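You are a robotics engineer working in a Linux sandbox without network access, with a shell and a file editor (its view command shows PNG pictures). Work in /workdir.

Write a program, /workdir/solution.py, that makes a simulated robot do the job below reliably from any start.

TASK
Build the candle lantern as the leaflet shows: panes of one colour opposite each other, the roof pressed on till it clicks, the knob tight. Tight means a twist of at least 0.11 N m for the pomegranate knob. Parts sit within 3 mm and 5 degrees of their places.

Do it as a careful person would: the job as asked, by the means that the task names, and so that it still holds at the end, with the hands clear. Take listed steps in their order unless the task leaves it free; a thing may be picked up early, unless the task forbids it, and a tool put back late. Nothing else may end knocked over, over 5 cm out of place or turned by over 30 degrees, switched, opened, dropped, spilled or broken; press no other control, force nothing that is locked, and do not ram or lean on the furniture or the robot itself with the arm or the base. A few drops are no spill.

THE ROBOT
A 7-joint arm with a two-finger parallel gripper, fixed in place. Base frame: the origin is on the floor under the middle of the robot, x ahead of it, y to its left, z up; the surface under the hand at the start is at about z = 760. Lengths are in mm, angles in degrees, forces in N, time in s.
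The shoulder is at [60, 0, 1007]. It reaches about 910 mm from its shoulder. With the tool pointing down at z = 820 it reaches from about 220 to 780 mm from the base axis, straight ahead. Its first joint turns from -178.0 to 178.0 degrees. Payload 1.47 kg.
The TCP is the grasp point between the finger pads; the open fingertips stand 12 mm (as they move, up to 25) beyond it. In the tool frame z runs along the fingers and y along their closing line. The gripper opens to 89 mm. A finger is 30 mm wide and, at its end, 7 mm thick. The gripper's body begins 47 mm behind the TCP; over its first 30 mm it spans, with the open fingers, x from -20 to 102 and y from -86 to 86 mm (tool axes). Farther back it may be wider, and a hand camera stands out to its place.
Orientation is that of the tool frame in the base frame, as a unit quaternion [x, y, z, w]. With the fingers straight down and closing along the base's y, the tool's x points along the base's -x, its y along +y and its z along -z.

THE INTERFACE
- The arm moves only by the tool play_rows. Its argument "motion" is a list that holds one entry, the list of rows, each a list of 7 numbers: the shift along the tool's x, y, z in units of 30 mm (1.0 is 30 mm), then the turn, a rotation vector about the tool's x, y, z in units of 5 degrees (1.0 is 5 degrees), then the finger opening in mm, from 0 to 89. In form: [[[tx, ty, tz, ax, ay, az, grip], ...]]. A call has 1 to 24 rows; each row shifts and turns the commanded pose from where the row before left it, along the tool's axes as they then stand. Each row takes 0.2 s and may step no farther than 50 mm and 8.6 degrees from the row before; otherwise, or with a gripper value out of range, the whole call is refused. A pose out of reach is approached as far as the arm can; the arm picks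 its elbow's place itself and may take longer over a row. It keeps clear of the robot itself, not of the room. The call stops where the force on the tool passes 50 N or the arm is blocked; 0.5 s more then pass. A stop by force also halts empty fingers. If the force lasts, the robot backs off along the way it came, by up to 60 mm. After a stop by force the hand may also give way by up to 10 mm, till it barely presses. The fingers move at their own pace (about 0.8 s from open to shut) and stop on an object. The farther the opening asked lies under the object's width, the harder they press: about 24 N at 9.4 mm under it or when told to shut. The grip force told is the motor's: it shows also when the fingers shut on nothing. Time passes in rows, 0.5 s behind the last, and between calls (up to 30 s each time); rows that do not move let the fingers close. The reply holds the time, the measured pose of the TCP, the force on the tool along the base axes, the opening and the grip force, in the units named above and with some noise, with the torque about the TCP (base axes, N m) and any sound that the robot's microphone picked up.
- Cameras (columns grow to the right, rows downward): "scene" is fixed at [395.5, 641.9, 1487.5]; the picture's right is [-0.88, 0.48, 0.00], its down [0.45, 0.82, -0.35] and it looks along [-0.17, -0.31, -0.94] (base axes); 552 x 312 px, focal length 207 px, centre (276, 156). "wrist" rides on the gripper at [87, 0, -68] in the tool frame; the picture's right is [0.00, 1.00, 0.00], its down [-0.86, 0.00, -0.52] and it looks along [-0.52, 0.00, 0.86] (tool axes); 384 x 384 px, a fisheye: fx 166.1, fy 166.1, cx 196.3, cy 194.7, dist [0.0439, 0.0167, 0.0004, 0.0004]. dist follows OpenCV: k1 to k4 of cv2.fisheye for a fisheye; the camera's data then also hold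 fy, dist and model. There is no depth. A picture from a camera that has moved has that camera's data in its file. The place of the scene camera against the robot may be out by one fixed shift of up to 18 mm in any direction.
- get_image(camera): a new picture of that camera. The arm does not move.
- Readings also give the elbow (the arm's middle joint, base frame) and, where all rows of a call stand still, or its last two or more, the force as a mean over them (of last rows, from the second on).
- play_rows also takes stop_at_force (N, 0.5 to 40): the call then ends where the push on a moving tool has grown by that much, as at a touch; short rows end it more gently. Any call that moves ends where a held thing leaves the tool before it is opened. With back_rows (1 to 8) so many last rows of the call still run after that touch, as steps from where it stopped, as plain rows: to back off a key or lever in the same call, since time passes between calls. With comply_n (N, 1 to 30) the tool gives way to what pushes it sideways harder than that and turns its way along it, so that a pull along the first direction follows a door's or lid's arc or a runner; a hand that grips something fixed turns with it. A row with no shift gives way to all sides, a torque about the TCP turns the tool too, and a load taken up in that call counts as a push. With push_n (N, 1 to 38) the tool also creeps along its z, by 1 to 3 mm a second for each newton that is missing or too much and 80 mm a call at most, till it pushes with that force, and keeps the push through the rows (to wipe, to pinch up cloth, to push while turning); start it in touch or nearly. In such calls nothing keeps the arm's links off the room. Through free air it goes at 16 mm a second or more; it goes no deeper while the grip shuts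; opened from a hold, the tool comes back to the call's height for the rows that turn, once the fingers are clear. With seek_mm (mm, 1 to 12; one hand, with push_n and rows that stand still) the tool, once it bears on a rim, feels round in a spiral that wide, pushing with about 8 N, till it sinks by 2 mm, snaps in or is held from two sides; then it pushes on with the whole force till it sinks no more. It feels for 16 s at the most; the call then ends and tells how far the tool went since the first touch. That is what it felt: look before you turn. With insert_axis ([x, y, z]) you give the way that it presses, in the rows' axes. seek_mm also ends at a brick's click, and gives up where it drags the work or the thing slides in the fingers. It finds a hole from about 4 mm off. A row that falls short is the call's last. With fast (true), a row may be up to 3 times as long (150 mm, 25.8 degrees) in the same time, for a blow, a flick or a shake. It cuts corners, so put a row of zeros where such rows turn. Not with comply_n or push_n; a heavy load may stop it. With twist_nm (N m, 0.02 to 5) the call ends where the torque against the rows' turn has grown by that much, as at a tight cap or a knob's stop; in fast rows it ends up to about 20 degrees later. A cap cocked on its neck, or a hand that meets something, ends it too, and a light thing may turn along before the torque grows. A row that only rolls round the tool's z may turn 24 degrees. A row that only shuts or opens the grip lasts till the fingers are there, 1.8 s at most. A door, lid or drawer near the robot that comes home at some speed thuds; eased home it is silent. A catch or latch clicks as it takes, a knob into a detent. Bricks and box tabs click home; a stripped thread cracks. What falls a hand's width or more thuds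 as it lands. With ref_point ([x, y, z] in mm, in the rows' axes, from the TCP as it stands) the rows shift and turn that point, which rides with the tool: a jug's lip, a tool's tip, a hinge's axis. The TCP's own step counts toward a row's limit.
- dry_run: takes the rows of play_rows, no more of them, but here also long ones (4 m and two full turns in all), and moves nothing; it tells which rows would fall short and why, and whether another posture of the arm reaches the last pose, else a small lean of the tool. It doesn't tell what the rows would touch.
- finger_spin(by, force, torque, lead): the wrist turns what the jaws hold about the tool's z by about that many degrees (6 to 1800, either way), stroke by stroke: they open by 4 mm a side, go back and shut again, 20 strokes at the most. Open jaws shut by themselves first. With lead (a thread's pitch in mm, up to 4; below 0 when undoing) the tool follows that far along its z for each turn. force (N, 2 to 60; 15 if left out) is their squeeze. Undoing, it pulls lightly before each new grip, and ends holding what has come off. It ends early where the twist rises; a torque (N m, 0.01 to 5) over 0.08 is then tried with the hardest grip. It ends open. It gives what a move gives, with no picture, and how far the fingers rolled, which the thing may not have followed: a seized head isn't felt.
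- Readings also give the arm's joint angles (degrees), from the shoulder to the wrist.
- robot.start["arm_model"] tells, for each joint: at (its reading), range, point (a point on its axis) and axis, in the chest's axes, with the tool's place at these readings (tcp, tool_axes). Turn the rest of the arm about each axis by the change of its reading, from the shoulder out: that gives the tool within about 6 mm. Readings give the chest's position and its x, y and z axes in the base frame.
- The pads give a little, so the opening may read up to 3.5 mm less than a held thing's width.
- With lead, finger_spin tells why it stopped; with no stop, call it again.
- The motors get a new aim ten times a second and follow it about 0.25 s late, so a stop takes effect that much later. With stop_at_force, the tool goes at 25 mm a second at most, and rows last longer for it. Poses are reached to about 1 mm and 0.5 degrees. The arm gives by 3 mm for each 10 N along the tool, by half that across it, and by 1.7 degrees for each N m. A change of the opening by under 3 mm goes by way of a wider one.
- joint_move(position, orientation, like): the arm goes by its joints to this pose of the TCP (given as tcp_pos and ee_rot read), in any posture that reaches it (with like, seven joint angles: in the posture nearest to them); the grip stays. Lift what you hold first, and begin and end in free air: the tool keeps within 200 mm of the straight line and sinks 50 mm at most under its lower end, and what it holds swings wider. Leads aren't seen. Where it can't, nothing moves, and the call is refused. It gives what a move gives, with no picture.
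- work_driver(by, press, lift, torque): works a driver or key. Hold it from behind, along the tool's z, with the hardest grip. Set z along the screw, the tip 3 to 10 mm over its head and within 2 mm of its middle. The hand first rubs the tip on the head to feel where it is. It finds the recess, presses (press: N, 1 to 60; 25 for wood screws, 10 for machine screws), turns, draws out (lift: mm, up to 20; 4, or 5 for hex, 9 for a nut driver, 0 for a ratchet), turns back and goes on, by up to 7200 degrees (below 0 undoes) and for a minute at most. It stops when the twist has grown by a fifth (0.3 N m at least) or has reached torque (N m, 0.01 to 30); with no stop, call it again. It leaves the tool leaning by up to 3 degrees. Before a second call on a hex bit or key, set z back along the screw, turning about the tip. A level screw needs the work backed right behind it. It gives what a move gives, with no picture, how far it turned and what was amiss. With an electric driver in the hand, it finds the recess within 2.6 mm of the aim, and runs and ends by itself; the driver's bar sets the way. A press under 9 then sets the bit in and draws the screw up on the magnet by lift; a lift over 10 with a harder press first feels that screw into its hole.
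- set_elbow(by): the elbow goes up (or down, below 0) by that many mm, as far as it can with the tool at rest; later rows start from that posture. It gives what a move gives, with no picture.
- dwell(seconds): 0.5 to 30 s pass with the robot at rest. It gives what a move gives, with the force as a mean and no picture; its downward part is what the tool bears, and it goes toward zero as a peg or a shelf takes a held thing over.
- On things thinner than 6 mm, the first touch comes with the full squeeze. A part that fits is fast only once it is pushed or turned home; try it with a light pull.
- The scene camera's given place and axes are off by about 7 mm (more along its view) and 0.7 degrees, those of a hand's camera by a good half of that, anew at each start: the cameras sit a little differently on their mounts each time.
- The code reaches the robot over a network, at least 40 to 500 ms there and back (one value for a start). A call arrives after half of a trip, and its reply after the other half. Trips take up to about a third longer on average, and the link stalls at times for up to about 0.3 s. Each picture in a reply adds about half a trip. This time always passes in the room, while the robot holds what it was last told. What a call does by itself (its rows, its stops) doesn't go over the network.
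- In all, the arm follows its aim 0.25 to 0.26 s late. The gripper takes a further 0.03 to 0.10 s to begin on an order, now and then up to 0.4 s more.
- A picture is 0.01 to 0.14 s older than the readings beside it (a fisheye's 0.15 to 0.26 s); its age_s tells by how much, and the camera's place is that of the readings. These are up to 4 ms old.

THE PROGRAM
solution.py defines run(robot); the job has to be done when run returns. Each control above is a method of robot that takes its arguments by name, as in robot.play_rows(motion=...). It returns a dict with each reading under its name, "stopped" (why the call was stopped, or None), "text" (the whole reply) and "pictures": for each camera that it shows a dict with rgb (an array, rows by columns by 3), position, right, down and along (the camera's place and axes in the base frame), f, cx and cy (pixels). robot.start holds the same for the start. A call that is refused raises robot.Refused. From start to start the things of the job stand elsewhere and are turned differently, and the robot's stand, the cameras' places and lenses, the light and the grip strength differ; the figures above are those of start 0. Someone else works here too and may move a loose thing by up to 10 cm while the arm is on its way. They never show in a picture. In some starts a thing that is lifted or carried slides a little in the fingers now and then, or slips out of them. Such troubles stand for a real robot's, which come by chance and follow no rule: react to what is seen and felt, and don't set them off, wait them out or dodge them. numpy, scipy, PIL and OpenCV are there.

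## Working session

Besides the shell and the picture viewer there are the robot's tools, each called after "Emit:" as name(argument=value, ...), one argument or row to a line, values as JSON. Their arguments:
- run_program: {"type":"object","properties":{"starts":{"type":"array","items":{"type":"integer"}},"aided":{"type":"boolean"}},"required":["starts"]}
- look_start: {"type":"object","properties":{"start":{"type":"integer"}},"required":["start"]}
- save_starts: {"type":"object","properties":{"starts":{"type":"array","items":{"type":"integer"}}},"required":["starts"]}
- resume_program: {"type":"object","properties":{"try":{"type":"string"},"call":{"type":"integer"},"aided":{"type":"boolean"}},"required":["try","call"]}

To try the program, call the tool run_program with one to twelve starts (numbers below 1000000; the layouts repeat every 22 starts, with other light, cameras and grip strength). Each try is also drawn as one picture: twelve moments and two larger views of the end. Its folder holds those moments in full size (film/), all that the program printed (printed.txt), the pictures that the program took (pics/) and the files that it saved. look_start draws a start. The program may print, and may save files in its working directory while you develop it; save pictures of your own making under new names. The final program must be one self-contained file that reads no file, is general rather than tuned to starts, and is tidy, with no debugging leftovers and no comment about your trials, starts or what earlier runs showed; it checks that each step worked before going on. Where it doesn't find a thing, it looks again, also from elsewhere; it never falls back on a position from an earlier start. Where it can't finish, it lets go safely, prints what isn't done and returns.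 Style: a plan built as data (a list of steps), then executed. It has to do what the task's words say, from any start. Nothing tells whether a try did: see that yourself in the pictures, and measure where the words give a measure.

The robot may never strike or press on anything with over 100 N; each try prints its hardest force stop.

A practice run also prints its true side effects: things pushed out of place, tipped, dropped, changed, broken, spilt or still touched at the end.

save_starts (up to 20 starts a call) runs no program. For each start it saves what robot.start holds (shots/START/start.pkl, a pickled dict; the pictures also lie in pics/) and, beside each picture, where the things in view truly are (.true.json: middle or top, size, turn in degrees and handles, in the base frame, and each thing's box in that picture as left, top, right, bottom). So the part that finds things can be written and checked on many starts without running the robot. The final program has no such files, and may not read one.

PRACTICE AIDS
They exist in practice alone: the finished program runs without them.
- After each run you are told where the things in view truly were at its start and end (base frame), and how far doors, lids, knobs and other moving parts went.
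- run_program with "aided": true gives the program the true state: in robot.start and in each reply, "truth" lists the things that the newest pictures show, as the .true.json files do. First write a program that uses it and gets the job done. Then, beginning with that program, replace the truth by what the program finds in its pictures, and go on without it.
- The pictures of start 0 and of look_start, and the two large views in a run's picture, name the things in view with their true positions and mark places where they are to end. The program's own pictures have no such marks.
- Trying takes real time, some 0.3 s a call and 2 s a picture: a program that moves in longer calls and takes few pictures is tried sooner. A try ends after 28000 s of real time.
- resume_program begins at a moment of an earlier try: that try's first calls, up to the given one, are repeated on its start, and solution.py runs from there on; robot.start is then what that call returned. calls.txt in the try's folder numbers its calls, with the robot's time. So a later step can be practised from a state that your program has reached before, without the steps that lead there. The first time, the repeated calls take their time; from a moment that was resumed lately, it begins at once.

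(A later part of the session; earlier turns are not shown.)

```bash
cd /workdir; cat dev/src/e_job.py
```

```text
# ---------------------------------------------------------------- the plan

# A seat's `mouth` lies that high above it. Where a part catches on the mouth, the `nudges` are tried.
# It goes in tipped by `tip` about its y axis, and is turned upright once it is in.
Entry = namedtuple("Entry", "mouth nudges tip")

# Each step sets a `part` on its `seat` on a `base`. The part looks alike at its `turns` about its axis,
# and the fingers fit its seat at the `seat_turns`. `grips` bring it there; `regrips` stand it up first.
Step = namedtuple("Step", "name part base seat entry turns seat_turns grips regrips")

ANY_TURN, QUARTERS, HALVES = range(0, 360, 15), range(0, 360, 90), (0, 180)
ALL_ROUND = [(0, 0)] + [apply(turn(z=a), (r, 0, 0))[:2] for r in (1.5, 3) for a in (0, 180, 90, 270)]
SLANTS = range(-125, 126, 5)

RING = Entry(RING_TOP - FRAME_FLOOR, ALL_ROUND, 0)
GROOVES = Entry(POST_TOP - FRAME_FLOOR, [(0, 0), (1.2, 0), (-1.2, 0), (2.5, 0), (-2.5, 0), (0, 2.5), (0, -2.5),
                                         (4, 0), (-4, 0), (5.5, 0), (-5.5, 0)], 0)
POSTS = Entry(ROOF_LIP, ALL_ROUND, 0)
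STUD = Entry(STUD_TOP - CHIMNEY_TOP, [(0, 0)], 0)
SLOT = Entry(HOLDER_HEIGHT, [(0, sign * k * 0.6) for k in (0, 1, 0.5, 2, 1.5, 3, 2.5, 4, 5, 6) for sign in (1, -1)], 4)

CANDLE_GRIPS = [
    grip_at(CANDLE_HEIGHT, depth, CANDLE_WIDTH, opening, cost=(34 - depth) / 8 + (64 - opening) / 8)
    for depth in (34, 22) for opening in (64, 52)]
CANDLE_REGRIPS = [
    grip_at(height, depth, CANDLE_WIDTH, 60, slant, cost=(14 - depth) / 4 + abs(height - 30) / 8)
    for slant in SLANTS for depth in (14, 10, 7) for height in (30, 17, 40)]
PANE_GRIPS = [
    grip_at(PANE_HEIGHT - 14 + higher, 20, PANE_THICKNESS, 26, slant, along=along, cost=(along / 15) ** 2 + higher / 4)
    for slant in range(-50, 51, 5) for along in (0, -10, 10, -20, 20) for higher in (0, 6)]
PANE_REGRIPS = [
    grip_at(PANE_HEIGHT - 30, 10, PANE_WIDTH, FULL_OPENING, slant, across=90) for slant in range(-50, 51, 10)] + [
    grip_at(height, (beyond - 15 * np.cos(np.radians(slant))) / abs(np.sin(np.radians(slant))), PANE_WIDTH,
            FULL_OPENING, slant, across=90, cost=(14 - beyond) / 3 + abs(height - 56) / 8, clearance=clearance)
    for slant in (-90, -75, -65, -60, -50, 50, 60, 65, 75, 90) for height in (56, 70, 44)
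    for beyond, clearance in ((14, 1.5), (8, 1.5), (4, -4))]
ROOF_GRIP = grip_at(CHIMNEY_FOOT, -2.5, CHIMNEY_WIDTH, 56)
ROOF_REGRIPS = fitting(ROOF, [
    grip_at(height, depth, CHIMNEY_WIDTH, 50, slant, cost=(height - 50 + 16 - depth) / 6)
    for slant in SLANTS for depth in (16, 8, 0) for height in (50, 54, 58)] + [
    grip_at(0, 6, 84, FULL_OPENING, slant, cost=2) for slant in (170, 180, 190)])
KNOB_GRIPS = [
    grip_at(KNOB_WAIST, depth, KNOB_WIDTH, opening, cost=(16 - depth) / 3 + (52 - opening) / 8)
    for depth in (16, 8) for opening in (52, 42)]
KNOB_REGRIPS = [
    grip_at(KNOB_WAIST, depth, KNOB_WIDTH, 50, slant, aside, cost=(11 - depth) / 2 + abs(aside) / 8)
    for slant in SLANTS for depth in (11, 8, 6) for aside in (0, -4, 4)]
TURNING_GRIP = grip_at(KNOB_WAIST, 9, KNOB_WIDTH, ROOF_GRIP.opening)


def pane_step(name, part, side):
    seat = turn(z=side) @ shift(0, GROOVE_OFFSET, FRAME_FLOOR)
    return Step(name, part, "frame", seat, GROOVES, HALVES, HALVES, PANE_GRIPS, PANE_REGRIPS)


PLAN = [
    Step("candle", CANDLE, "frame", shift(z=FRAME_FLOOR), RING, ANY_TURN, QUARTERS, CANDLE_GRIPS, CANDLE_REGRIPS),
    pane_step("first red pane", RED_PANE, 0),
    pane_step("second red pane", RED_PANE, 180),
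    pane_step("first green pane", GREEN_PANE, 90),
    pane_step("second green pane", GREEN_PANE, 270),
    Step("roof", ROOF, "frame", shift(z=POST_TOP - ROOF_LIP), POSTS, QUARTERS, QUARTERS, [ROOF_GRIP], ROOF_REGRIPS),
    Step("knob", KNOB, "roof", shift(z=CHIMNEY_TOP), STUD, ANY_TURN, ANY_TURN, KNOB_GRIPS, KNOB_REGRIPS),
]

ATTEMPTS = 8
KNOB_PUSH, KNOB_TORQUE, KNOB_PITCH, STROKE, OVERRUN = 4, 0.18, 1.25, 192, 4
LIKELY, SURE = 0.35, 0.6
LOWEST_FLIGHT = TABLE_Z + 130
SURVEYS = [(430, (-22, 14, 50, 86)), (520, (-40, -4, 32, 68, 104))]


# ------------------------------------------------------------- the builder

def wound_back(knob, grip):
    """The knob's pose turned about its axis so that the wrist has a whole stroke before it."""
    return knob @ turn(z=STROKE / 2 - posture(knob @ grip.pose)[3])


class Builder:
    """Keeps track of where things are, and carries out the steps."""

    def __init__(self, robot):
        self.robot = robot
        self.arm = Arm(robot)
        self.camera = Camera(robot.start["pictures"]["wrist"], self.arm.reading)
        self.things = {}
        self.boards = {}
        self.built = ["frame"]
        self.lantern_top = TABLE_Z + POST_TOP
        self.held = None
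        self.taken_from = None
        self.lost_at = {}
        self.knob_tight = False
        self.margin = 0

    def others(self, name, around=None):
        """The known things apart from this one; with a point, only those near it."""
        return [thing for key, thing in self.things.items()
                if key != name and (around is None or apart(thing.middle, around) < 260)]

    def seat(self, step):
        return self.things[step.base].pose @ step.seat

    # ---- moving about

    def flight_height(self, way, opening):
        """The lowest height at which the hand and its load clear everything along these polar terms."""
        tools = [within_reach(terms) for terms in way]
        tops = [self.lantern_top if name == "frame" else thing.points[:, 2].max()
                for name, thing in self.things.items() if min(apart(thing.middle, place(t)) for t in tools) < 220]
        level = max([LOWEST_FLIGHT] + [top + (28 if self.held else 14) for top in tops])
        body = np.vstack([hand(round(opening)).points] + ([self.held.points] if self.held else []))
        return level - min((body @ tool[2, :3]).min() for tool in tools)

    def travel(self, goal, opening=None):
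        """Goes up, over and down to a pose."""
        arm = self.arm
        arm.raise_elbow()
        start, end = posture(arm.aim), posture(goal)
        start[3] = arm.roll + wrap(start[3] - arm.roll)
        narrowest = arm.width if opening is None else min(arm.width, opening)
        height = self.flight_height(np.linspace(start, end, 12), narrowest)
        rise, fall = start.copy(), end.copy()
        rise[2], fall[2] = max(start[2], height), max(end[2], height)
        for a, b in ((start, rise), (rise, fall), (fall, end)):
            if a is rise and opening is not None:
                arm.opening = opening
            size = np.linalg.norm((b - a) * (1, np.radians(b[0]), 1, 5, 5, 5))
            if size > 2 or a is rise:
                step = 25.0 if self.held else 35.0
                arm.move(*map(within_reach, np.linspace(a, b, int(size / step * 1.2) + 2)[1:]), step=step)

    # ---- looking

    def look(self):
        """A picture, taken once the arm has come to rest."""
        arm = self.arm
        arm.note(self.robot.dwell(seconds=0.5))
        data = arm.listen(self.robot.get_image(camera="wrist"))["pictures"]["wrist"]
        picture = Picture(self.camera, data, arm.reading, arm.width)
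        arm.agree_with(picture)
        return picture

    def look_from(self, views):
        """Pictures from these poses of the empty hand, each drawn in until the arm reaches it."""
        views = [posture(view) for view in views]
        first, last = (abs(terms - posture(self.arm.pose))[[1, 3]].sum() for terms in (views[0], views[-1]))
        pictures = []
        for terms in views if first <= last else views[::-1]:
            terms[0] = max(terms[0], NEAREST + 20)
            terms[2] = max(terms[2], self.flight_height([terms], FULL_OPENING) + 1)
            while stretch(tool_pose(*terms)) > FULL_STRETCH:
                terms[0] -= 5
            self.travel(tool_pose(*terms), FULL_OPENING)
            pictures.append(self.look())
        return pictures

    def survey(self, radius, azimuths):
        return self.look_from([tool_pose(radius, azimuth, TABLE_Z + 340, lean_out=20) for azimuth in azimuths])

    def look_over(self, point, height):
        radius, azimuth = posture(shift(*point))[:2]
        return self.look_from([tool_pose(radius, azimuth, height, roll) for roll in (-60, 60)])

    def look_closely(self, thing):
        """Two pictures from just above a thing. A standing pane is seen from both its faces."""
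        if thing.shape not in PANES or lies(thing):
            return self.look_over(thing.middle, LOWEST_FLIGHT)
        over = shift(*thing.middle[:2], LOWEST_FLIGHT) @ turn(z=bearing(thing.pose[:3, 0]))
        tool = min((over @ turn(z=a) @ DOWN for a in HALVES), key=lambda pose: abs(posture(pose)[3]))
        return self.look_from([tool @ shift(-self.camera.mount[0, 3], side) for side in (-80, 80)])

    def calibrate(self, frame, survey):
        """Looks at the frame from several sides, and fits both its pose and the camera's mount."""
        over = shift(*frame.middle[:2], TABLE_Z) @ turn(z=bearing(frame.pose[:3, 0]))
        over = min((over @ turn(z=a) for a in QUARTERS), key=lambda pose: abs(posture(pose @ DOWN)[3]))
        pictures = self.look_from([
            over @ shift(z=height) @ turn(z=roll) @ DOWN @ shift(-back) @ turn(y=lean)
            for height, roll, back, lean in ((145, -90, 60, 0), (250, 0, 0, 0), (170, 0, 0, 20), (145, 90, 20, 0))])
        self.camera.learn_mount(survey + pictures)
        self.camera.correction = np.eye(4)
        _, frame = climb(Thing(FRAME, over), pictures, (16, 16, 0, 0, 0, 8), rounds=4)
        return fit(frame, pictures, (10, 10, 0.4, 0.05, 0.05, 5), mount_spread=(4, 4, 4, 0.5, 0.5, 0.5))

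    def find_frame(self):
        """Finds the frame, and notes where the other things seem to be."""
        for radius, azimuths in SURVEYS + SURVEYS[:1]:
            survey = self.survey(radius, azimuths)
            self.camera.balance(survey)
            for _, guess in distinct(search(FRAME, survey, SHOULDER, FARTHEST))[:2]:
                for _, near in search(FRAME, self.look_over(guess.middle, TABLE_Z + 250), guess.middle, 130)[:1]:
                    share, frame = self.calibrate(near, survey)
                    if share > SURE:
                        self.things["frame"] = frame
                        self.take_stock(survey)
                        return
        raise Trouble("the frame is nowhere to be seen")

    def take_stock(self, pictures):
        """Notes the likeliest place of the rack, of each part and of the spare board."""
        self.find_rack(pictures)
        for step in PLAN:
            for thing in self.guesses(step, pictures, SHOULDER, FARTHEST)[:1]:
                self.things[step.name] = thing
        for merit, board in search(BOARD, pictures, SHOULDER, FARTHEST, self.others(None)):
            if merit > SURE and all(apart(board.middle, known.middle) > 190 for known in self.boards.values()):
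                self.boards["spare"] = board

    def find_rack(self, pictures):
        """Notes the rack, if the pictures show a board with panes in its slots."""
        def filling(rack):
            return sum(max(likeness(Thing(pane, rack.pose @ slot), pictures) for pane in PANES) for slot in SLOTS)

        racks = [entry for entry in search(RACK, pictures, SHOULDER, FARTHEST) if filling(entry[1]) > 0.15]
        racks += [settle(Thing(RACK, rack.pose @ shift(0, step)), pictures)
                  for _, rack in racks[:2] for step in (-SLOT_PITCH, 0, SLOT_PITCH)]
        merit, rack = max(racks, key=lambda entry: entry[0] + filling(entry[1]) / 4, default=(0, None))
        if merit > SURE:
            self.note_rack(rack.pose)

    def note_rack(self, pose):
        self.things["rack"], self.boards["rack"] = Thing(HOLDERS, pose), Thing(BOARD, pose)

    def slots(self):
        """The poses of panes in the rack's slots, nearest first."""
        poses = [self.things["rack"].pose @ slot for slot in SLOTS if "rack" in self.things]
        return sorted(poses, key=lambda pose: apart(place(pose), SHOULDER))

    def is_vacant(self, step, thing):
        """Whether no other known part takes up the place of this one."""
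        others = self.others(step.name, thing.middle)
        return all(np.linalg.norm(thing.middle - other.middle) > 40 for other in others if other.shape is step.part)

    def guesses(self, step, pictures, around, within):
        """What pictures from afar show that may be this step's part, best first."""
        others = self.others(step.name)
        slotted = [Thing(step.part, slot) for slot in self.slots() if step.part in PANES]
        slotted = [pane for pane in slotted if self.is_vacant(step, pane) and likeness(pane, pictures, others) > 0.08]
        matches = self.matches(step, pictures, around, within)
        matches.sort(key=lambda entry: apart(entry[1].middle, self.things["frame"].middle) / 2500 - entry[0])
        return slotted + [thing for _, thing in matches]

    def matches(self, step, pictures, around, within):
        """What the pictures show near a point that may be this step's part, with its merit, best first."""
        part, others = step.part, self.others(step.name, None if within > 300 else around)
        found = [(merit - 0.15 * (part in PANES), thing)
                 for merit, thing in search(part, pictures, around, within, others, count=8 if within > 300 else 3)
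                 if thing.gap(self.things["frame"].skin) > -4 and thing.points[:, 2].min() > TABLE_Z - 5]
        if step.base in self.built and apart(place(self.seat(step)), around) < within + 30:
            for lift in (0,) if part in PANES else (0, step.entry.mouth):
                found.append(settle(Thing(part, shift(z=lift) @ self.seat(step)), pictures, others, nimble=False))
        for guess in [Thing(part, slot) for slot in self.slots() if part in PANES]:
            if apart(guess.middle, around) < within and likeness(guess, pictures, others) > 0.05:
                found.append(settle_upright(guess, pictures, others))
        return distinct([(merit, thing) for merit, thing in found if merit > LIKELY and self.is_vacant(step, thing)])

    def whereabouts(self, step):
        """Places to look for a part: where it was last, and then what ever wider searches turn up."""
        known = self.things.pop(step.name, None)
        if known:
            yield known
        last = known.middle if known else self.lost_at.get(step.name)
        for sweep in ([None] if last is not None else []) + SURVEYS:
            self.things.pop(step.name, None)
            pictures = self.survey(*sweep) if sweep else self.look_over(last, TABLE_Z + 290)
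            if step.part in PANES:
                self.find_rack(pictures)
            yield from self.guesses(step, pictures, *((SHOULDER, FARTHEST) if sweep else (last, 300)))[:3]

    def locate(self, step):
        """The part as seen from close by."""
        for guess in self.whereabouts(step):
            for _ in range(2):
< truncated lines 277-330 >
...LVES]
        self.shift_lantern(min(half_turns, key=lambda motion: abs(bearing(motion[:3, 0]))))
        self.follow_lantern(self.look_over(self.things["frame"].middle, LOWEST_FLIGHT))

    # ---- handling

    def room(self, step):
        return Room(self.others(step.name), self.boards.values(), self.margin)

    def choose(self, step, thing, goals, grips):
        """The best way to bring a thing to one of the goals that the arm can follow, or None."""
        self.arm.raise_elbow()
        for source, grip, goal in self.room(step).transfers(alike(thing, step.turns), goals, grips)[:8]:
            stations = [posture(pose) for pose in (self.arm.aim, source @ grip.pose, goal @ grip.pose)]
            way = [within_reach(terms) for a, b in zip(stations, stations[1:]) for terms in np.linspace(a, b, 8)[1:]]
            if self.arm.can_follow(way):
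                return source, grip, goal
        return None

    def take(self, step, source, grip):
        arm, tool = self.arm, source @ grip.pose
        above = within_reach(posture(approach(tool, APPROACH)))
        self.travel(above, grip.opening)
        arm.steady(above, 0.5 if grip.opening - grip.width < 8 else 0.9)
        arm.feel(approach(tool, 30), 6)
        arm.feel(tool, 6)
        if np.linalg.norm(place(arm.pose) - place(tool)) > 5:
            self.margin += 3
            raise Trouble(f"the hand met something above the {step.name}")
        arm.grip(grip.width)
        miss = inverse(arm.pose) @ tool
        slip = shift(miss[0, 3], 0, miss[2, 3]) @ turn(y=rotation_vector(miss)[1])
        self.held, self.taken_from = Thing(step.part, slip @ inverse(grip.pose)), (source, grip)
        del self.things[step.name]
        arm.move(within_reach(posture(shift(z=28) @ arm.aim)), step=8)

    def check_hold(self, picture):
        """Measures how far the held part has slid. A pane that shows only its edge is left to touch."""
        tool, pane = picture.tool, self.held.shape in PANES
        if pane and abs(self.held.pose[1, 1]) > 0.5:
            return
        thing, others = self.held.moved(tool), self.others(None, place(tool))
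        level = np.cross(tool[:3, 1], (0, 0, 1))
        level /= np.linalg.norm(level)
        axes = np.array([level, tool[:3, 1], np.cross(level, tool[:3, 1])]).T
        _, thing = climb(thing, [picture], (0, 0, 4, 0, 0, 0), others)
        spread = (3, 0.3, 4, 0.3, 4, 0.5) if pane else (0.05 + (180 - tilt(tool)) / 20, 0.05, 4, 0.1, 0.5, 0.1)
        share, thing = fit(thing, [picture], spread, others, axes)
        if share > 0.4:
            self.held = thing.moved(inverse(tool))

    def tool_for(self, pose):
        """The pose of the tool that has the held part at this pose."""
        return pose @ inverse(self.held.pose)

    def release(self, step, pose, grip):
        self.arm.open(parting(grip))
        self.things[step.name], self.held = Thing(step.part, pose), None
        self.arm.move(within_reach(posture(approach(self.arm.aim, 40))), step=10)

    def set_down(self, step, goal, grip):
        """Lowers the held part until it stands, and lets it go."""
        in_slot = step.part in PANES and tilt(goal) < 30
        self.travel(within_reach(posture(shift(z=60 if in_slot else 40) @ self.tool_for(goal))))
        picture = self.look()
        self.check_hold(picture)
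        if in_slot:
            self.follow_rack([picture], [self.held.moved(picture.tool)])
            goal = min((slot @ turn(z=a) for slot in self.slots() for a in HALVES),
                       key=lambda pose: abs(pose - goal).sum(), default=goal)
            self.insert(step, goal, SLOT)
        else:
            self.arm.steady(shift(z=26) @ self.tool_for(goal), 0.6)
            self.arm.feel(shift(z=-8) @ self.tool_for(goal), 2.5, step=1.5)
        self.release(step, goal, grip)

    def free_places(self, step, thing):
        """Upright poses with room for the part: on a board or, if there is none, where it is."""
        points = box(np.linspace(-60, 60, 4), np.linspace(-90, 90, 5), (BOARD_HEIGHT,))
        places = [board.pose @ shift(*point) for board in self.boards.values() for point in points]
        space = 25 + np.hypot(*step.part.points[:, :2].T).max()
        places = [pose for pose in places if apart(place(pose), SHOULDER) < 660 and all(
            other.gap(apply(pose, [(0, 0, 10), (0, 0, 50)])) > space for other in self.others(step.name))]
        return places or [shift(*thing.middle[:2], thing.points[:, 2].min())]

    def rearrange(self, step, thing):
        """Stands a part up where it can be gripped for its seat; if it lies too awkwardly for that, lays it clear."""
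        places = self.free_places(step, thing)
        turns = range(0, 360, 30)
        goals = [pose @ turn(z=a) for pose in places for a in turns]
        if step.part in PANES:
            empty = [slot for slot in self.slots() if apart(place(slot), SHOULDER) < 690 and all(
                other.gap([apply(slot, step.part.middle)]) > 20 for other in self.things.values())]
            goals = [slot @ turn(z=a) for slot in empty for a in HALVES]
        way = self.choose(step, thing, goals, step.regrips)
        if way is None and lies(thing):
            way = self.choose(step, thing, self.handy_poses(step, thing, places), step.regrips)
        if way is None:
            raise Trouble(f"there is no way to grip the {step.name} as it lies")
        source, grip, goal = way
        self.take(step, source, grip)
        self.set_down(step, goal, grip)

    def handy_poses(self, step, thing, places):
        """Poses of a lying part at the roomiest of these places, with its top toward the robot."""
        lying = thing.moved(shift(*-thing.middle[:2], -thing.points[:, 2].min()))
        lying = lying.moved(turn(z=180 - bearing(lying.pose[:3, 2])))
        laid = [lying.moved(shift(*place(pose)) @ turn(z=bearing(place(pose) - SHOULDER) + a))
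                for pose in places for a in (-40, 0, 40) if apart(place(pose), SHOULDER) > 420 or len(places) < 6]
        points = self.room(step).points
        laid.sort(key=lambda t: -min(t.gap(points), t.moved(shift(*80 * t.pose[:3, 2])).gap(points)))
        return [pose for t in laid[:9] for pose in alike(t, step.turns)[::max(len(step.turns) // 4, 1)]]

    def insert(self, step, goal, entry):
        """Lowers the held part into its seat. Where it catches on the mouth, it tries a little to the side."""
        arm = self.arm
        start = entry.mouth + (26 if step.part in PANES else 8)
        for attempt, nudge in enumerate(entry.nudges):
            tipped = self.tool_for(goal @ shift(*nudge) @ turned_about((PANE_WIDTH / 2, 0, 0), (0, entry.tip, 0)))
            arm.steady(shift(z=start) @ tipped, 0.45)
            touched = arm.feel(shift(z=entry.mouth - 8) @ tipped, 3, step=1.5)
            if entry is SLOT and attempt == 0 and arm.height_over(tipped) > entry.mouth - 3:
                goal = shift(*arm.seek(4)) @ goal
            if arm.height_over(tipped) < entry.mouth - 3 or step.part is KNOB:
                break
            start = arm.height_over(tipped) + 3
            arm.move(shift(z=3) @ arm.pose)
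        else:
            raise Trouble(f"the {step.name} does not go into its seat")
        tool = self.tool_for(goal @ shift(*nudge))
        if step.part in PANES:
            arm.feel(shift(z=min(entry.mouth - 12, 20)) @ tool, 8)
        if step.part not in (ROOF, KNOB):
            touched = arm.feel(shift(z=-10) @ tool, 4, step=2) and arm.height_over(tool) < min(entry.mouth - 3, 30)
        if not touched and step.part is not ROOF:
            raise Trouble(f"the {step.name} did not come to rest in its seat")

    def mount(self, step, source, grip, goal):
        """Takes a part to its seat and fastens it there. Returns whether the lantern was still in its place."""
        on_base = inverse(self.things[step.base].pose) @ goal
        self.take(step, source, grip)
        view = posture(self.tool_for(goal) @ shift(-2.2 * step.part.core))
        view[2] = self.flight_height([view], grip.width) + 1
        self.travel(within_reach(view))
        picture = self.look()
        self.check_hold(picture)
        if not self.follow_lantern([picture], [self.held.moved(picture.tool)]):
            self.put_back(step)
            self.find_lantern_again()
            return False
        goal = self.things[step.base].pose @ on_base
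        if step.part is KNOB:
            goal = wound_back(goal, grip)
        self.travel(shift(z=step.entry.mouth + 28) @ self.tool_for(goal))
        self.lantern_top = max(self.lantern_top, Thing(step.part, goal).points[:, 2].max() + 7)
        self.insert(step, goal, step.entry)
        if step.part is ROOF:
            self.click_home()
        if step.part is KNOB:
            self.arm.press(KNOB_PUSH, rows=4)
            self.arm.screw(place(goal), STROKE, twist_nm=KNOB_TORQUE, push_n=KNOB_PUSH)
            self.screw_tight(step, STUD.mouth - KNOB_PITCH * STROKE / 360)
        self.release(step, goal, grip)
        return True

    def click_home(self):
        """Presses the held roof down until it clicks."""
        for force in (10, 18):
            self.arm.press(force)
            self.arm.press(2, rows=5)
            if self.arm.clicked:
                return
        raise Trouble("the roof does not click")

    def reach_round(self, tool):
        """Turns the open hand round the knob to this pose."""
        arm = self.arm
        level = shift(z=max(arm.height_over(tool), 0)) @ tool
        arm.move(level @ turn(z=(posture(tool)[3] - posture(arm.aim)[3]) / 2), level, tool, step=10)
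        arm.steady(tool, 0.5)

    def click_again(self):
        """The thread can jerk the roof's catch open as it takes. Presses the roof home by its chimney."""
        tools = [self.things["roof"].pose @ turn(z=a) @ ROOF_GRIP.pose for a in QUARTERS]
        self.reach_round(min(tools, key=lambda tool: abs(posture(tool)[3])))
        self.arm.grip(ROOF_GRIP.width)
        self.click_home()
        self.arm.open(ROOF_GRIP.opening)
        self.arm.move(shift(z=36) @ self.arm.aim, step=10)

    def screw_tight(self, step, rise):
        """Turns the knob, which stands so high over its seat, until two strokes running end at the full twist.
        A soft pinch spares the roof's catch; only the seated knob gets a firm one."""
        arm, seat = self.arm, wound_back(self.seat(step), TURNING_GRIP)
        self.things[step.name], self.held, stops = Thing(KNOB, seat), None, 0
        while stops < 2 or not arm.clicked:
            if rise < -OVERRUN:
                raise Trouble("the knob turns but does not get tight")
            arm.open(TURNING_GRIP.opening)
            if not arm.clicked:
                self.click_again()
            self.reach_round(shift(z=max(rise, 0)) @ seat @ TURNING_GRIP.pose)
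            arm.pinch(KNOB_WIDTH, firmly=stops > 0 or rise < 0.3)
            stops = stops + 1 if arm.screw(place(seat), STROKE, twist_nm=KNOB_TORQUE, comply_n=2) else 0
            rise -= KNOB_PITCH * STROKE / 360
        self.knob_tight = True

    def put_back(self, step):
        self.set_down(step, *self.taken_from)

    def let_go(self, step):
        """Frees the hand after some trouble: what it holds goes back to where it came from."""
        if self.held and self.arm.held_width:
            try:
                self.put_back(step)
            except Trouble as trouble:
                print(f"{step.name}: {trouble}")
        if self.held:
            self.lost_at[step.name] = place(self.arm.pose)
            self.held = None
        self.arm.open(min(self.arm.width + 12, FULL_OPENING))

    def is_seated(self, step, thing, slack=0.0):
        offset = inverse(self.seat(step)) @ thing.pose
        return apart(place(offset), (0, 0)) < 2.5 and -3 < offset[2, 3] < 3 + slack and tilt(offset) < 4

    def is_fast(self, step):
        """Whether the roof has clicked and the knob is tight, as far as this step calls for it."""
        return (step.part not in (ROOF, KNOB) or self.arm.clicked) and (step.part is not KNOB or self.knob_tight)

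    def is_in_place(self, step):
        """Looks whether a part sits in its seat. If it doesn't seem to, the lantern may have been moved."""
        for again in (False, True):
            if again:
                self.find_lantern_again(self.things[step.name])
            self.things[step.name] = Thing(step.part, self.seat(step))
            pictures = self.look_closely(self.things[step.name])
            self.follow_lantern(pictures)
            guess = Thing(step.part, self.seat(step))
            merit, thing = settle(guess, pictures, self.others(step.name, guess.middle), nimble=False)
            if merit > SURE and self.is_seated(step, thing):
                self.things[step.name] = thing
                return self.is_fast(step)
        return False

    def advance(self, step):
        """Finds a part and does the next thing that it needs. Returns whether it should now be in place."""
        thing = self.locate(step)
        if self.is_seated(step, thing) and self.is_fast(step):
            return True
        if step.part is KNOB and self.is_seated(step, thing, STUD.mouth):
            goal = wound_back(self.seat(step), TURNING_GRIP)
            self.travel(approach(goal @ TURNING_GRIP.pose, APPROACH), TURNING_GRIP.opening)
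            self.screw_tight(step, thing.pose[2, 3] - goal[2, 3])
            self.release(step, goal, TURNING_GRIP)
            return True
        goals = [self.seat(step) @ turn(z=angle) for angle in step.seat_turns]
        way = None if lies(thing) else self.choose(step, thing, goals, step.grips)
        if way:
            return self.mount(step, *way)
        self.rearrange(step, thing)
        return False

    def carry_out(self, step):
        self.margin = 0
        for _ in range(ATTEMPTS):
            try:
                if self.advance(step) and self.is_in_place(step):
                    self.built.append(step.name)
                    return
            except Missing:
                raise
            except (Trouble, self.robot.Refused) as trouble:
                print(f"{step.name}: {trouble}")
                self.let_go(step)
        raise Trouble(f"the {step.name} could not be fitted")

    def withdraw(self):
        terms = posture(self.arm.aim)
        terms[2] = max(terms[2], TABLE_Z + 300)
        self.travel(within_reach(terms), FULL_OPENING)


def run(robot):
    builder = Builder(robot)
    to_do = list(PLAN)
    try:
        builder.find_frame()
        while to_do:
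            builder.carry_out(to_do[0])
            print(f"{to_do.pop(0).name}: in place")
    except (Trouble, robot.Refused) as trouble:
        print(f"Stopped: {trouble}. Not done: {', '.join(step.name for step in to_do)}.")
    try:
        builder.withdraw()
    except (Trouble, robot.Refused) as trouble:
        print(f"The hand could not be drawn back all the way: {trouble}.")
```

```bash
cd /workdir; sed -n 272,335p dev/src/e_job.py; cat dev/wrap.py; cat dev/build.sh dev/xb.sh; cat dev/t12.py; cat dev/tools.py
```

```text
    def locate(self, step):
        """The part as seen from close by."""
        for guess in self.whereabouts(step):
            for _ in range(2):
                self.things[step.name] = guess
                pictures = self.look_closely(guess)
                self.follow_lantern(pictures)
                self.follow_rack(pictures)
                matches = self.matches(step, pictures, guess.middle, 130)
                if not matches or matches[0][0] < SURE:
                    break
                thing = matches[0][1]
                if apart(thing.middle, guess.middle) < 30:
                    self.things[step.name] = thing
                    return thing
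                guess = thing
        self.things.pop(step.name, None)
        raise Missing(f"the {step.name} is nowhere to be seen")

    def refit(self, name, pictures, load):
        """How a known thing has moved, if the pictures show it from close by and near its old place."""
        old = self.things.get(name)
        if old is None or min(apart(old.middle, place(p.told)) for p in pictures) > 220:
            return None
        share, new = fit(old, pictures, (3, 3, 0.2, 0.02, 0.02, 2), self.others(name, old.middle) + list(load))
        return new.pose @ inverse(old.pose) if share > 0.45 else None

    def follow_rack(self, pictures, load=()):
        motion = self.refit("rack", pictures, load)
        if motion is not None:
            self.note_rack(motion @ self.things["rack"].pose)

    def follow_lantern(self, pictures, load=()):
        """Updates the pose of what is built. Returns whether the pictures show it."""
        motion = self.refit("roof" if "roof" in self.built else "frame", pictures, load)
        if motion is not None:
            self.shift_lantern(motion)
        return motion is not None

    def shift_lantern(self, motion):
        for name in self.built:
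            self.things[name] = self.things[name].moved(motion)

    def find_lantern_again(self, *added):
        """Looks round its last place for what is built, both with and without the `added` things on it."""
        old = self.things["frame"]
        pictures = self.look_over(old.middle, TABLE_Z + 290)
        found = []
        for count in range(len(added) + 1):
            pieces = [self.things[name] for name in self.built] + list(added[:count])
            whole = Part("dark", FRAME_FLOOR, 60, [(0, ANY_WAY)], FRAME.slack, *[
                (colour, apply(inverse(old.pose) @ piece.pose, solid))
                for piece in pieces for colour, solid in zip(piece.shape.colours, piece.shape.solids)])
            found += search(whole, pictures, old.middle, 160, count=4) + [settle(Thing(whole, old.pose), pictures)]
        merit, lantern = max(found, key=lambda entry: entry[0])
        if merit < LIKELY:
            raise Missing("the lantern is no longer to be seen")
        half_turns = [lantern.pose @ turn(z=a) @ inverse(old.pose) for a in HALVES]
        self.shift_lantern(min(half_turns, key=lambda motion: abs(bearing(motion[:3, 0]))))
        self.follow_lantern(self.look_over(self.things["frame"].middle, LOWEST_FLIGHT))

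    # ---- handling



# ======== practice only: logging
import pickle, time, traceback
np.set_printoptions(precision=1, suppress=True, linewidth=200)
_LOG, _T, _now = [], {}, [0.0]
_NAMES = {id(FRAME): 'lantern frame', id(ROOF): 'lantern roof', id(CANDLE): 'lantern candle', id(KNOB): 'pomegranate knob', id(RED_PANE): 'red glass pane', id(GREEN_PANE): 'green glass pane'}
_H = {id(FRAME): 59.5, id(ROOF): 33, id(CANDLE): 26, id(KNOB): 20, id(RED_PANE): 52, id(GREEN_PANE): 52}
def _desc(t):
    if id(t.shape) not in _H: return f'{t.middle}'
    c = apply(t.pose, (0, 0, _H[id(t.shape)])); out = f'{c} y{bearing(t.pose[:3,0]):.1f} t{tilt(t.pose):.1f}'
    tr = [x for x in _T.get('last', []) if x['name'] == _NAMES[id(t.shape)]]
    if tr:
        x = min(tr, key=lambda x: np.linalg.norm(c - x['centre'])); out += f" (err {c - x['centre']} y{x['yaw']:.0f} t{x['tilt']})"
    return out
import builtins
_TXT = []
def _say(*a): _TXT.append(' '.join(map(str, (f'[{_now[0]:.0f}]', *a))))
def print(*a):
    _say(*a)
    if 'in place' not in a[0] or 'knob' in a[0]: builtins.print(f'[{_now[0]:.0f}]', *a)
class _Robot:
    def __init__(s, r): s.r = r; s.start = r.start; s.Refused = r.Refused
    def __getattr__(s, n):
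        def f(**k):
            d = getattr(s.r, n)(**k); _now[0] = d.get('time_s', _now[0])
            if n == 'get_image':
                t = d.get('truth') or []; _T['last'] = t['things'] if isinstance(t, dict) else t
            if d.get('heard'): _say('   heard', d['heard'], d.get('tcp_pos'))
            if 'out of reach' in d['text'] and n == 'play_rows': _say('   REACH', d.get('joint angles'), d['tcp_pos'])
            if n == 'set_elbow': _say('   elbow', _T.get('j'), '->', d['joint angles'], d['stopped'])
            _T['j'] = d.get('joint angles', _T.get('j'))
            if 0: pass
            elif n == 'dry_run' and 'short' in d['text']: _say('   dry', d['text'][:150])
            elif d.get('stopped') and 'as much as was asked' not in d['stopped'] and 'torque grew' not in d['stopped']: _say('   stopped', d['stopped'][:90], d.get('tcp_pos'), d.get('gripper_width'))
            return d
        return f
def _hook(cls, name, after):
    old = getattr(cls, name)
    def new(self, *a, **k):
        r = old(self, *a, **k); after(self, r, *a, **k); return r
    setattr(cls, name, new)
def _keep(b, p):
    _LOG.append(dict(t=_now[0], told=p.told, reading=p.reading, rgb=p.rgb, w=b.arm.width, truth=_T.get('last'), corr=b.camera.correction, mount=b.camera.mount, gain=b.camera.gain,
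                     things={k: v.pose for k, v in b.things.items()}, boards={k: v.pose for k, v in b.boards.items()}, built=list(b.built), held=b.held.pose if b.held else None))
_hook(Builder, 'look', _keep)
_hook(Builder, 'calibrate', lambda b, r, *a: _say(f'calib {r[0]:.2f}', _desc(r[1]), place(b.camera.correction), rotation_vector(b.camera.correction) * 10))
_hook(Builder, 'take_stock', lambda b, r, *a: _say('stock', {k: tuple(int(x) for x in v.middle[:2]) for k, v in b.things.items()}, list(b.boards)))
_hook(Builder, 'matches', lambda b, r, step, p, around, within: within < 800 and _say(f' #{len(_LOG)-1}', step.name, *[f'{m:.2f} {_desc(t)};' for m, t in r[:1]], [round(float(m), 2) for m, t in r[1:3]]))
_hook(Builder, 'choose', lambda b, r, *a: r is None and _say('  no way') or r and max(180 - tilt(r[0] @ r[1].pose), 180 - tilt(r[2] @ r[1].pose)) > 9 and _say('  way', posture(r[0] @ r[1].pose), posture(r[2] @ r[1].pose), place(r[1].pose), r[1].width))
_ch = Builder.check_hold
def _check(b, p):
    h = b.held; _ch(b, p)
    tr = [x for x in _T.get('last', []) if x['name'] == _NAMES[id(h.shape)]]
    c = apply(p.tool @ h.pose, (0, 0, _H[id(h.shape)])); x = min(tr, key=lambda x: np.linalg.norm(c - x['centre'])) if tr else None
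    true = (x['centre'] - c) @ p.tool[:3, :3] if x else None
    if h is not b.held or x: _say(f' #{len(_LOG)-1} hold', apply(b.held.pose, (0, 0, _H[id(h.shape)])) - apply(h.pose, (0, 0, _H[id(h.shape)])), rotation_vector(b.held.pose @ inverse(h.pose)), 'true', true, x and x['tilt'])
    if h is b.held and h.shape.core != 35: _say(f' #{len(_LOG)-1} hold NOT SEEN')
Builder.check_hold = _check
_ip = Builder.is_in_place
def _inplace(b, step):
    r = _ip(b, step); _say(f' #{len(_LOG)-1} in place?', r, _desc(b.things[step.name])); return r
Builder.is_in_place = _inplace
_st = settle
def settle(g, p, o=(), nimble=True):
    r = _st(g, p, o, nimble)
    if not nimble and r[0] > .45: _say(f'   seat {r[0]:.2f}')
    return r
_rf = Builder.refit
def _refit(b, name, p, load):
    r = _rf(b, name, p, load)
    if name == 'rack' and r is not None:
        new = r @ b.things['rack'].pose; tr = [x for x in _T.get('last', []) if x['name'] == 'glass pane board']
        if tr: _say('   rack err', apply(inverse(new), tr[0]['centre'])[:2], f"{wrap(bearing(new[:3,0]) - tr[0]['yaw'], 180):.1f}", 'moved', (inverse(b.things['rack'].pose) @ new)[:2, 3])
    return r
Builder.refit = _refit
_fl = Builder.follow_lantern
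def _follow(b, p, load=()):
    f = b.things['frame']; r = _fl(b, p, load); d = place(b.things['frame'].pose) - place(f.pose)
    if load and not r or np.linalg.norm(d) > 0.8: _say(f' #{len(_LOG)-1} lantern', r, d)
    return r
Builder.follow_lantern = _follow
_fe = Arm.feel
def _feel(a, goal, force, step=4.0):
    r = _fe(a, goal, force, step)
    if r: _say('   touch', place(a.pose) - place(goal), force)
    return r
Arm.feel = _feel
_sc = Arm.screw
def _screw(a, *k, **o):
    z = a.pose[2, 3]; r = _sc(a, *k, **o); _say('   screw', r, f'{z:.1f}', place(a.pose), f'{a.roll:.0f}'); return r
Arm.screw = _screw
_run = run
def run(robot):
    t0 = time.process_time(); t1 = time.time()
    try: _run(_Robot(robot))
    finally:
        pickle.dump(_LOG, open('log.pkl', 'wb')); _say('cpu', round(time.process_time() - t0), 'real', round(time.time() - t1)); open('log.txt', 'w').write('\n'.join(_TXT) + '\n')
_hook(Arm, 'seek', lambda a, r, *k: _say('   seek', r, place(a.pose)))
#!/bin/bash
cd /workdir; cat dev/src/*.py > solution.py
[ "$1" = clean ] || cat dev/wrap.py >> solution.py
python3 -c "import solution" && python3 -m pyflakes solution.py 2>/dev/null | head; wc -l solution.py
#!/bin/bash
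cd /workdir; cat dev/src/a_geom.py dev/src/c_arm.py dev/xa.py $1 > solution.py; python3 -c "import solution"
from tools import *
load(globals())
print(len(ROOF_REGRIPS),len(PANE_REGRIPS),sorted({int(round(tilt(g.pose))) for g in ROOF_REGRIPS}))
class A:
    aim=tool_pose(450,40,950)
    def raise_elbow(s): pass
    def can_follow(s,w): return True
def builder(run,i):
    L,P,cam=runlog(globals(),run)
    b=Builder.__new__(Builder); b.things,b.boards=things_of(globals(),L[i]); b.built=L[i]['built']; b.margin=0; b.arm=A(); b.camera=cam; b.held=None
    b.take=lambda st,s,g: print('   take',posture(s@g.pose),place(g.pose),round(180-tilt(g.pose)),g.clearance); b.set_down=lambda st,go,g: print('   put',posture(go@g.pose),place(go),round(tilt(go)))
    return b,L,P
if __name__=='__main__':
  for run,i,k in (('020_start15',12,0),('020_start12',27,2),('020_start18',49,3),('020_start8',41,6),('020_start13',48,6)):
    b,L,P=builder(run,i); step=PLAN[k]; t=time.process_time()
    if step.name not in b.things or k==6:
        tr=[x for x in L[i-1]['truth'] if 'knob' in x['name']][0]
        b.things[step.name]=b.matches(step,P[i-1:i+1] if run=='020_start8' else P[46:48],tr['centre'],130)[0][1]
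    print(run,b.things[step.name].middle,tilt(b.things[step.name].pose))
    try: b.rearrange(step,b.things[step.name])
    except Trouble as e: print(e)
    print('   cpu',time.process_time()-t)
import sys,pickle,glob,time,numpy as np,cv2
sys.path.insert(0,'/workdir/dev')
from mont import mont,up
np.set_printoptions(precision=2, suppress=True, linewidth=170)
def source(upto='z'):
    return ''.join(open(f).read() for f in sorted(glob.glob('/workdir/dev/src/*.py')) if f.split('/')[-1][0]<=upto)
def load(g,upto='z'):
    exec(compile(source(upto),'sol','exec'),g); g['ALL_STEPS']=list(g.get('PLAN',[]))
def overlay(pic,rgb,things,k=3,pad=14,g=.7,others=(),size=None,text=None):
    uv=np.vstack([pic.pixels(t.points) for t in things])
    x0,y0=np.clip(uv.min(0)-pad,0,370).astype(int); x1,y1=np.clip(uv.max(0)+pad,12,383).astype(int)
    if size: k=size/max(x1-x0,y1-y0)
    im=cv2.resize((255*(rgb[y0:y1,x0:x1,::-1]/255.)**g).astype(np.uint8),None,fx=k,fy=k,interpolation=cv2.INTER_CUBIC)
    for t in things:
        for c,P,u,n in pic.outline(t,others):
            for p in u: cv2.circle(im,tuple(np.round(((p-[x0,y0]+.5)*k-.5)*16).astype(int)),14,(255,255,0),-1,cv2.LINE_AA,4)
    if text: cv2.putText(im,text,(3,14),0,.45,(0,255,255),1)
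    return im
def colourmap(p):
    a=np.zeros((384,384,3))
    for c,col in dict(dark=(255,255,255),red=(0,0,255),green=(0,255,0),brass=(0,255,255),blue=(255,80,0)).items(): a+=p.match[c][...,None]*col
    return (np.clip(a,0,255)*p.open[...,None]+(1-p.open[...,None])*p.rgb[...,::-1]*.6).astype(np.uint8)
def truths(e):
    t=e['truth'] or []; return t['things'] if isinstance(t,dict) else t
def loadlog(g,f,n=4):
    L=[e for e in pickle.load(open(f,'rb')) if e['pic'].get('model')=='fisheye']
    e=L[0]; T=np.eye(4); T[:3,3]=e['p']; T[:3,:3]=e['R']; cam=g['Camera'](e['pic'],T)
    cam.mount=g['shift'](86.5,0,-67.8)@g['turn'](-24.4,-24.41,87.57)
    P=[g['Picture'](cam,e['pic'],np.vstack([np.c_[e['R'],e['p']],[0,0,0,1]]),e['w']) for e in L]; cam.balance(P[:n]); return L,P,cam
def calibrated(g,f):
    L,P,cam=loadlog(g,f)
    tr=[t for e in L[:8] for t in truths(e) if t['name']=='lantern frame'][0]
    th=g['Thing'](g['FRAME'],g['shift'](tr['centre'][0],tr['centre'][1],760)@g['turn'](z=tr['yaw']))
    F=[p for p,e in zip(P,L) if e['tag']=='f']
    if 'e3' in f: cam.balance([p for p,e in zip(P,L) if e['tag']=='all'] or P)
    s,th=g['climb'](th,F,(6,6,0,0,0,4))
    sh,th=g['fit'](th,F[1:],(10,10,.3,.05,.05,5),mount_spread=(4,4,4,.5,.5,.5))
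    return L,P,cam,th,g['place'](th.pose)-[tr['centre'][0],tr['centre'][1],760]
def runlog(g,run):
    """Pictures of a wrapped run, rebuilt with the camera as it was at the end."""
    import json
    L=pickle.load(open(f'/workdir/runs/{run}/log.pkl','rb'))
    js=sorted(f for f in glob.glob(f'/workdir/runs/{run}/pics/*wrist.json'))
    d=json.load(open(js[0])); d=dict(d,rgb=L[0]['rgb'])
    for k,v in (('fx','f'),('focal','f'),('focal_px','f')):
        if k in d and 'f' not in d: d['f']=d[k]
    def data(e): return dict(d,rgb=e['rgb'],position=e['told'][:3,3],right=e['told'][:3,0],down=e['told'][:3,1],along=e['told'][:3,2])
    cam=g['Camera'](data(L[0]),L[0]['reading']); cam.mount,cam.correction,cam.gain=L[-1]['mount'],L[-1]['corr'],L[-1]['gain']
    return L,[g['Picture'](cam,data(e),e['reading'],e['w']) for e in L],cam
def things_of(g,e):
    sh={s.name:s.part for s in g['ALL_STEPS']}; sh.update(frame=g['FRAME'],rack=g['HOLDERS'])
    return {k:g['Thing'](sh[k],v) for k,v in e['things'].items()},{k:g['Thing'](g['BOARD'],v) for k,v in e['boards'].items()}
```

```bash
cd /workdir; ls runs/034_start6 runs/034_start6/film; cat runs/034_start6/printed.txt | head -40; grep -n "" runs/034_start6/log.txt | tail -150 | head -90 | cut -c1-220
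```

```text
runs/034_start6:
calls.txt
film
film.png
log.pkl
log.txt
pics
printed.txt
solution.py

runs/034_start6/film:
00_0s.png
01_35s.png
02_109s.png
03_141s.png
04_179s.png
05_226s.png
06_314s.png
07_394s.png
08_486s.png
09_604s.png
10_839s.png
11_950s.png
[538] knob: the hand met something on its way
[569] knob: the hand met something above the knob
[948] knob: in place
1:[1]    elbow None -> [49.4, -30.4, -21.0, 125.4, -10.5, 83.4, -147.7] None
2:[37]    elbow [28.8, 10.4, 34.2, 99.1, -6.2, 72.1, 64.2] -> [28.8, 10.4, 34.2, 99.1, -6.2, 72.1, 64.2] None
3:[46]    elbow [19.5, 11.7, 44.4, 99.3, -8.5, 72.4, -53.9] -> [19.5, 11.7, 44.4, 99.3, -8.5, 72.4, -53.9] None
4:[51]    elbow [17.8, 17.3, 43.0, 111.2, -13.9, 57.1, -66.3] -> [45.6, 13.2, 12.5, 111.5, -3.3, 55.9, -73.8] None
5:[67] calib 0.77 [324.  449.  819.6] y47.1 t0.1 (err [-1.  -0.   0.6] y-43 t0) [ 1.6 -3.4  3.2] [-3.8  5.1 -1.6]
6:[67] stock {'frame': (323, 448), 'rack': (107, 590), 'candle': (297, 199), 'first red pane': (45, 529), 'second red pane': (168, 652), 'first green pane': (86, 570), 'second green pane': (127, 611), 'roof': (523, 55), 
7:[110]  #11 lantern True [-0.3 -1.2 -0. ]
8:[110]  #11 candle 0.77 [297.8 199.9 785.6] y-132.3 t0.5 (err [-0.2 -0.1 -0.4] y-97 t0); []
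9:[113]    elbow [73.4, -31.9, -32.4, 153.2, -20.1, 56.0, -43.5] -> [65.3, -29.7, -24.6, 153.5, -14.8, 54.6, -47.8] None
10:[134]  #12 hold [-0. -0. -1.] [ 0.  -0.3  0. ] true [ 0.7  0.8 -0.1] 1
11:[134]  #12 lantern True [0.1 1.3 0. ]
12:[146]    touch [-0.1  0.2 11.1] 4
13:[162]    seat 0.91
14:[162]  #14 in place? True [323.8 448.6 800. ] y48.9 t1.0 (err [-1.2 -0.4 -0. ] y-82 t0)
15:[162] candle: in place
16:[171]    rack err [-0.5 -0.2] -0.4 moved [-0.1 -0.4]
17:[171]  #16 first red pane 0.86 [ 45.3 529.6 821. ] y134.9 t0.6 (err [-0.7 -0.4  0. ] y-45 t0); []
18:[194]  #17 hold [0. 0. 0.] [ 0. -0.  0.] true [ 0.6  0.4 -0. ] 0
19:[218]    touch [-0.3 -0.  10.3] 4
20:[230]    seat 0.65
21:[230]  #19 in place? True [289.3 481.1 825.8] y47.1 t0.2 (err [-0.7  0.1 -0.2] y-133 t0)
22:[230] first red pane: in place
23:[240]    rack err [-0.4 -1.4] -0.3 moved [-0.   1.2]
24:[240]  #21 second red pane 0.85 [168.8 651.6 821.2] y135.0 t0.1 (err [-1.2 -0.4  0.2] y-45 t0); []
25:[265]  #22 hold [0. 0. 0.] [ 0. -0.  0.] true [0.6 0.6 0.2] 0
26:[290]    touch [ 0.8  0.1 10. ] 4
27:[302]    seat 0.76
28:[302]  #24 in place? True [358.9 416.9 826.1] y-133.1 t0.1 (err [-1.1 -0.1  0.1] y-133 t0)
29:[302] second red pane: in place
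30:[314]    rack err [-0.5 -0.4] -0.3 moved [ 0.1 -0.9]
31:[314]  #26 first green pane 0.85 [ 86.3 570.3 821. ] y134.9 t0.4 (err [-0.7 -0.7 -0. ] y-45 t0); []
32:[336]  #27 hold [0. 0. 0.] [ 0.  0. -0.] true [-0.2  0.5 -0.3] 0
33:[360]    touch [-0.6  0.3  9.5] 4
34:[372]    seat 0.81
35:[372]  #29 in place? True [291.6 414.2 825.8] y137.1 t0.2 (err [-0.4 -0.8 -0.2] y-43 t0)
36:[372] first green pane: in place
37:[381]    rack err [-0.4 -1. ] -0.3 moved [-0.1  0.6]
38:[381]  #31 second green pane 0.84 [127.4 610.8 820.9] y135.0 t0.7 (err [-1.6 -0.2 -0.1] y-45 t0); []
39:[404]  #32 hold [0. 0. 0.] [ 0. -0. -0.] true [-0.6  0.2 -0.6] 0
40:[430]    touch [ 0.7 -0.3 10.1] 4
41:[441]    seat 0.79
42:[441]  #34 in place? True [356.6 483.  825.7] y-43.0 t0.1 (err [-1.4  0.  -0.3] y-43 t0)
43:[441] second green pane: in place
44:[455]  #36 roof 0.78 [523.6  56.2 792.1] y27.1 t0.2 (err [-0.4 -0.8 -0.9] y-153 t0); []
45:[479]  #37 hold [ 0.1  0.  -1.1] [-0.3 -0.6 -0.1] true [ 0.1  0.5 -0.4] 0
46:[497]    heard snap [325.3, 449.2, 934.5]
47:[514]    seat 0.76
48:[514]  #39 in place? True [324.  448.7 903.2] y47.4 t0.0 (err [-1.  -0.3  0.2] y-133 t0)
49:[514] roof: in place
50:[525]    rack err [-0.7 -0.7] 0.1 moved [0.3 2.6]
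51:[525]  #41 knob 0.85 [218.2 372.1 781.5] y17.2 t0.1 (err [-0.8  0.1  1.5] y-106 t0); []
52:[528]    elbow [29.1, -14.9, 35.1, 128.9, 9.7, 63.9, 51.8] -> [29.1, -14.9, 35.1, 128.9, 9.7, 63.9, 51.8] None
53:[530]    elbow [29.1, -14.9, 35.1, 128.9, 9.7, 63.9, 51.8] -> [29.1, -14.9, 35.1, 128.9, 9.7, 63.9, 51.8] None
54:[538]    stopped stopped in row 5: the force on the tool passed its limit at 50 N (the readings are from af [217.6, 371.8, 836.1] 41.6
55:[538] knob: the hand met something on its way
56:[552]    rack err [-0.8 -0.9] 0.2 moved [0.1 0.2]
57:[552]  #43 knob 0.83 [218.2 371.8 782.2] y1.5 t0.0 (err [-0.8 -0.2  2.2] y-106 t0); []
58:[554]    elbow [28.7, -15.2, 35.6, 129.3, 10.1, 63.3, 51.9] -> [28.6, -15.2, 35.6, 129.3, 10.1, 63.3, 51.9] None
59:[557]    elbow [28.6, -15.2, 35.6, 129.3, 10.1, 63.3, 51.9] -> [28.6, -15.2, 35.6, 129.3, 10.1, 63.3, 51.9] None
60:[567]    touch [-0.2 -0.4 14.5] 6
61:[569]    touch [-0.5 -0.5 43.5] 6
62:[569] knob: the hand met something above the knob
63:[582]    rack err [-0.7 -0.9] 0.1 moved [-0.1  0. ]
64:[582]  #45 knob 0.84 [218.3 371.8 781.1] y-11.1 t0.0 (err [-0.7 -0.2  1.1] y-106 t0); []
65:[585]    elbow [28.1, -15.6, 35.7, 129.7, 10.3, 63.2, 51.3] -> [28.1, -15.6, 35.7, 129.7, 10.3, 63.2, 51.3] None
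66:[585]   no way
67:[586]    elbow [28.1, -15.6, 35.7, 129.7, 10.3, 63.2, 51.3] -> [28.1, -15.6, 35.7, 129.7, 10.3, 63.2, 51.3] None
68:[586]   way [399.1  66.6 793.5  27.3  11.5  22.2] [594.4  43.3 801.3   2.1   0.9  25. ] [-5.6  0.  32.4] 30.0
69:[598]    elbow [28.1, -15.6, 35.7, 129.7, 10.3, 63.2, 51.3] -> [28.1, -15.6, 35.7, 129.7, 10.3, 63.2, 51.3] None
70:[625]  #46 hold [-0.7  0.   0.5] [-0.   0.1 -0. ] true [-0.4  0.1  1.4] 0
71:[636]    touch [0.5 1.1 8.4] 2.5
72:[653]  #48 knob 0.73 [497.1 412.2 788.9] y1.2 t0.0 (err [-0.9 -0.8 -0.1] y-156 t0); []
73:[677]  #49 hold [ 0.  -0.  -0.9] [-0.   0.2  0. ] true [0.5 1.1 0.4] 0
74:[693]    touch [ 0.  -0.1  9.1] 3
75:[700]    screw False 974.3 [323.3 449.4 973.3] -97
76:[724]    screw False 970.4 [324.5 448.5 969.8] -98
77:[749]    heard pop [325.5, 450.2, 969.0]
78:[749]    screw False 970.0 [324.6 449.9 969.2] -98
79:[762]    heard snap [324.1, 448.6, 936.8]
80:[786]    screw False 969.4 [324.2 448.9 968.6] -98
81:[811]    screw False 970.0 [323.8 448.9 969.4] -98
82:[832]    screw False 968.2 [324.2 448.9 967.5] -98
83:[853]    screw False 968.2 [324.  448.7 967.5] -98
84:[874]    screw False 966.7 [324.4 448.8 965.9] -99
85:[899]    screw False 966.5 [323.8 448.9 965.9] -99
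86:[917]    screw True 965.8 [324.3 449.  965.3] -74
87:[931]    screw True 964.6 [323.7 449.1 964.6] 85
88:[935]    elbow [26.0, 11.4, 36.9, 99.4, -7.1, 71.7, -86.2] -> [26.0, 11.5, 36.9, 99.4, -7.1, 71.8, -86.2] None
89:[942]    elbow [28.1, 10.2, 34.2, 100.5, -6.2, 71.1, -55.7] -> [28.1, 10.2, 34.2, 100.5, -6.2, 71.1, -55.7] None
90:[948]    seat 0.79
```

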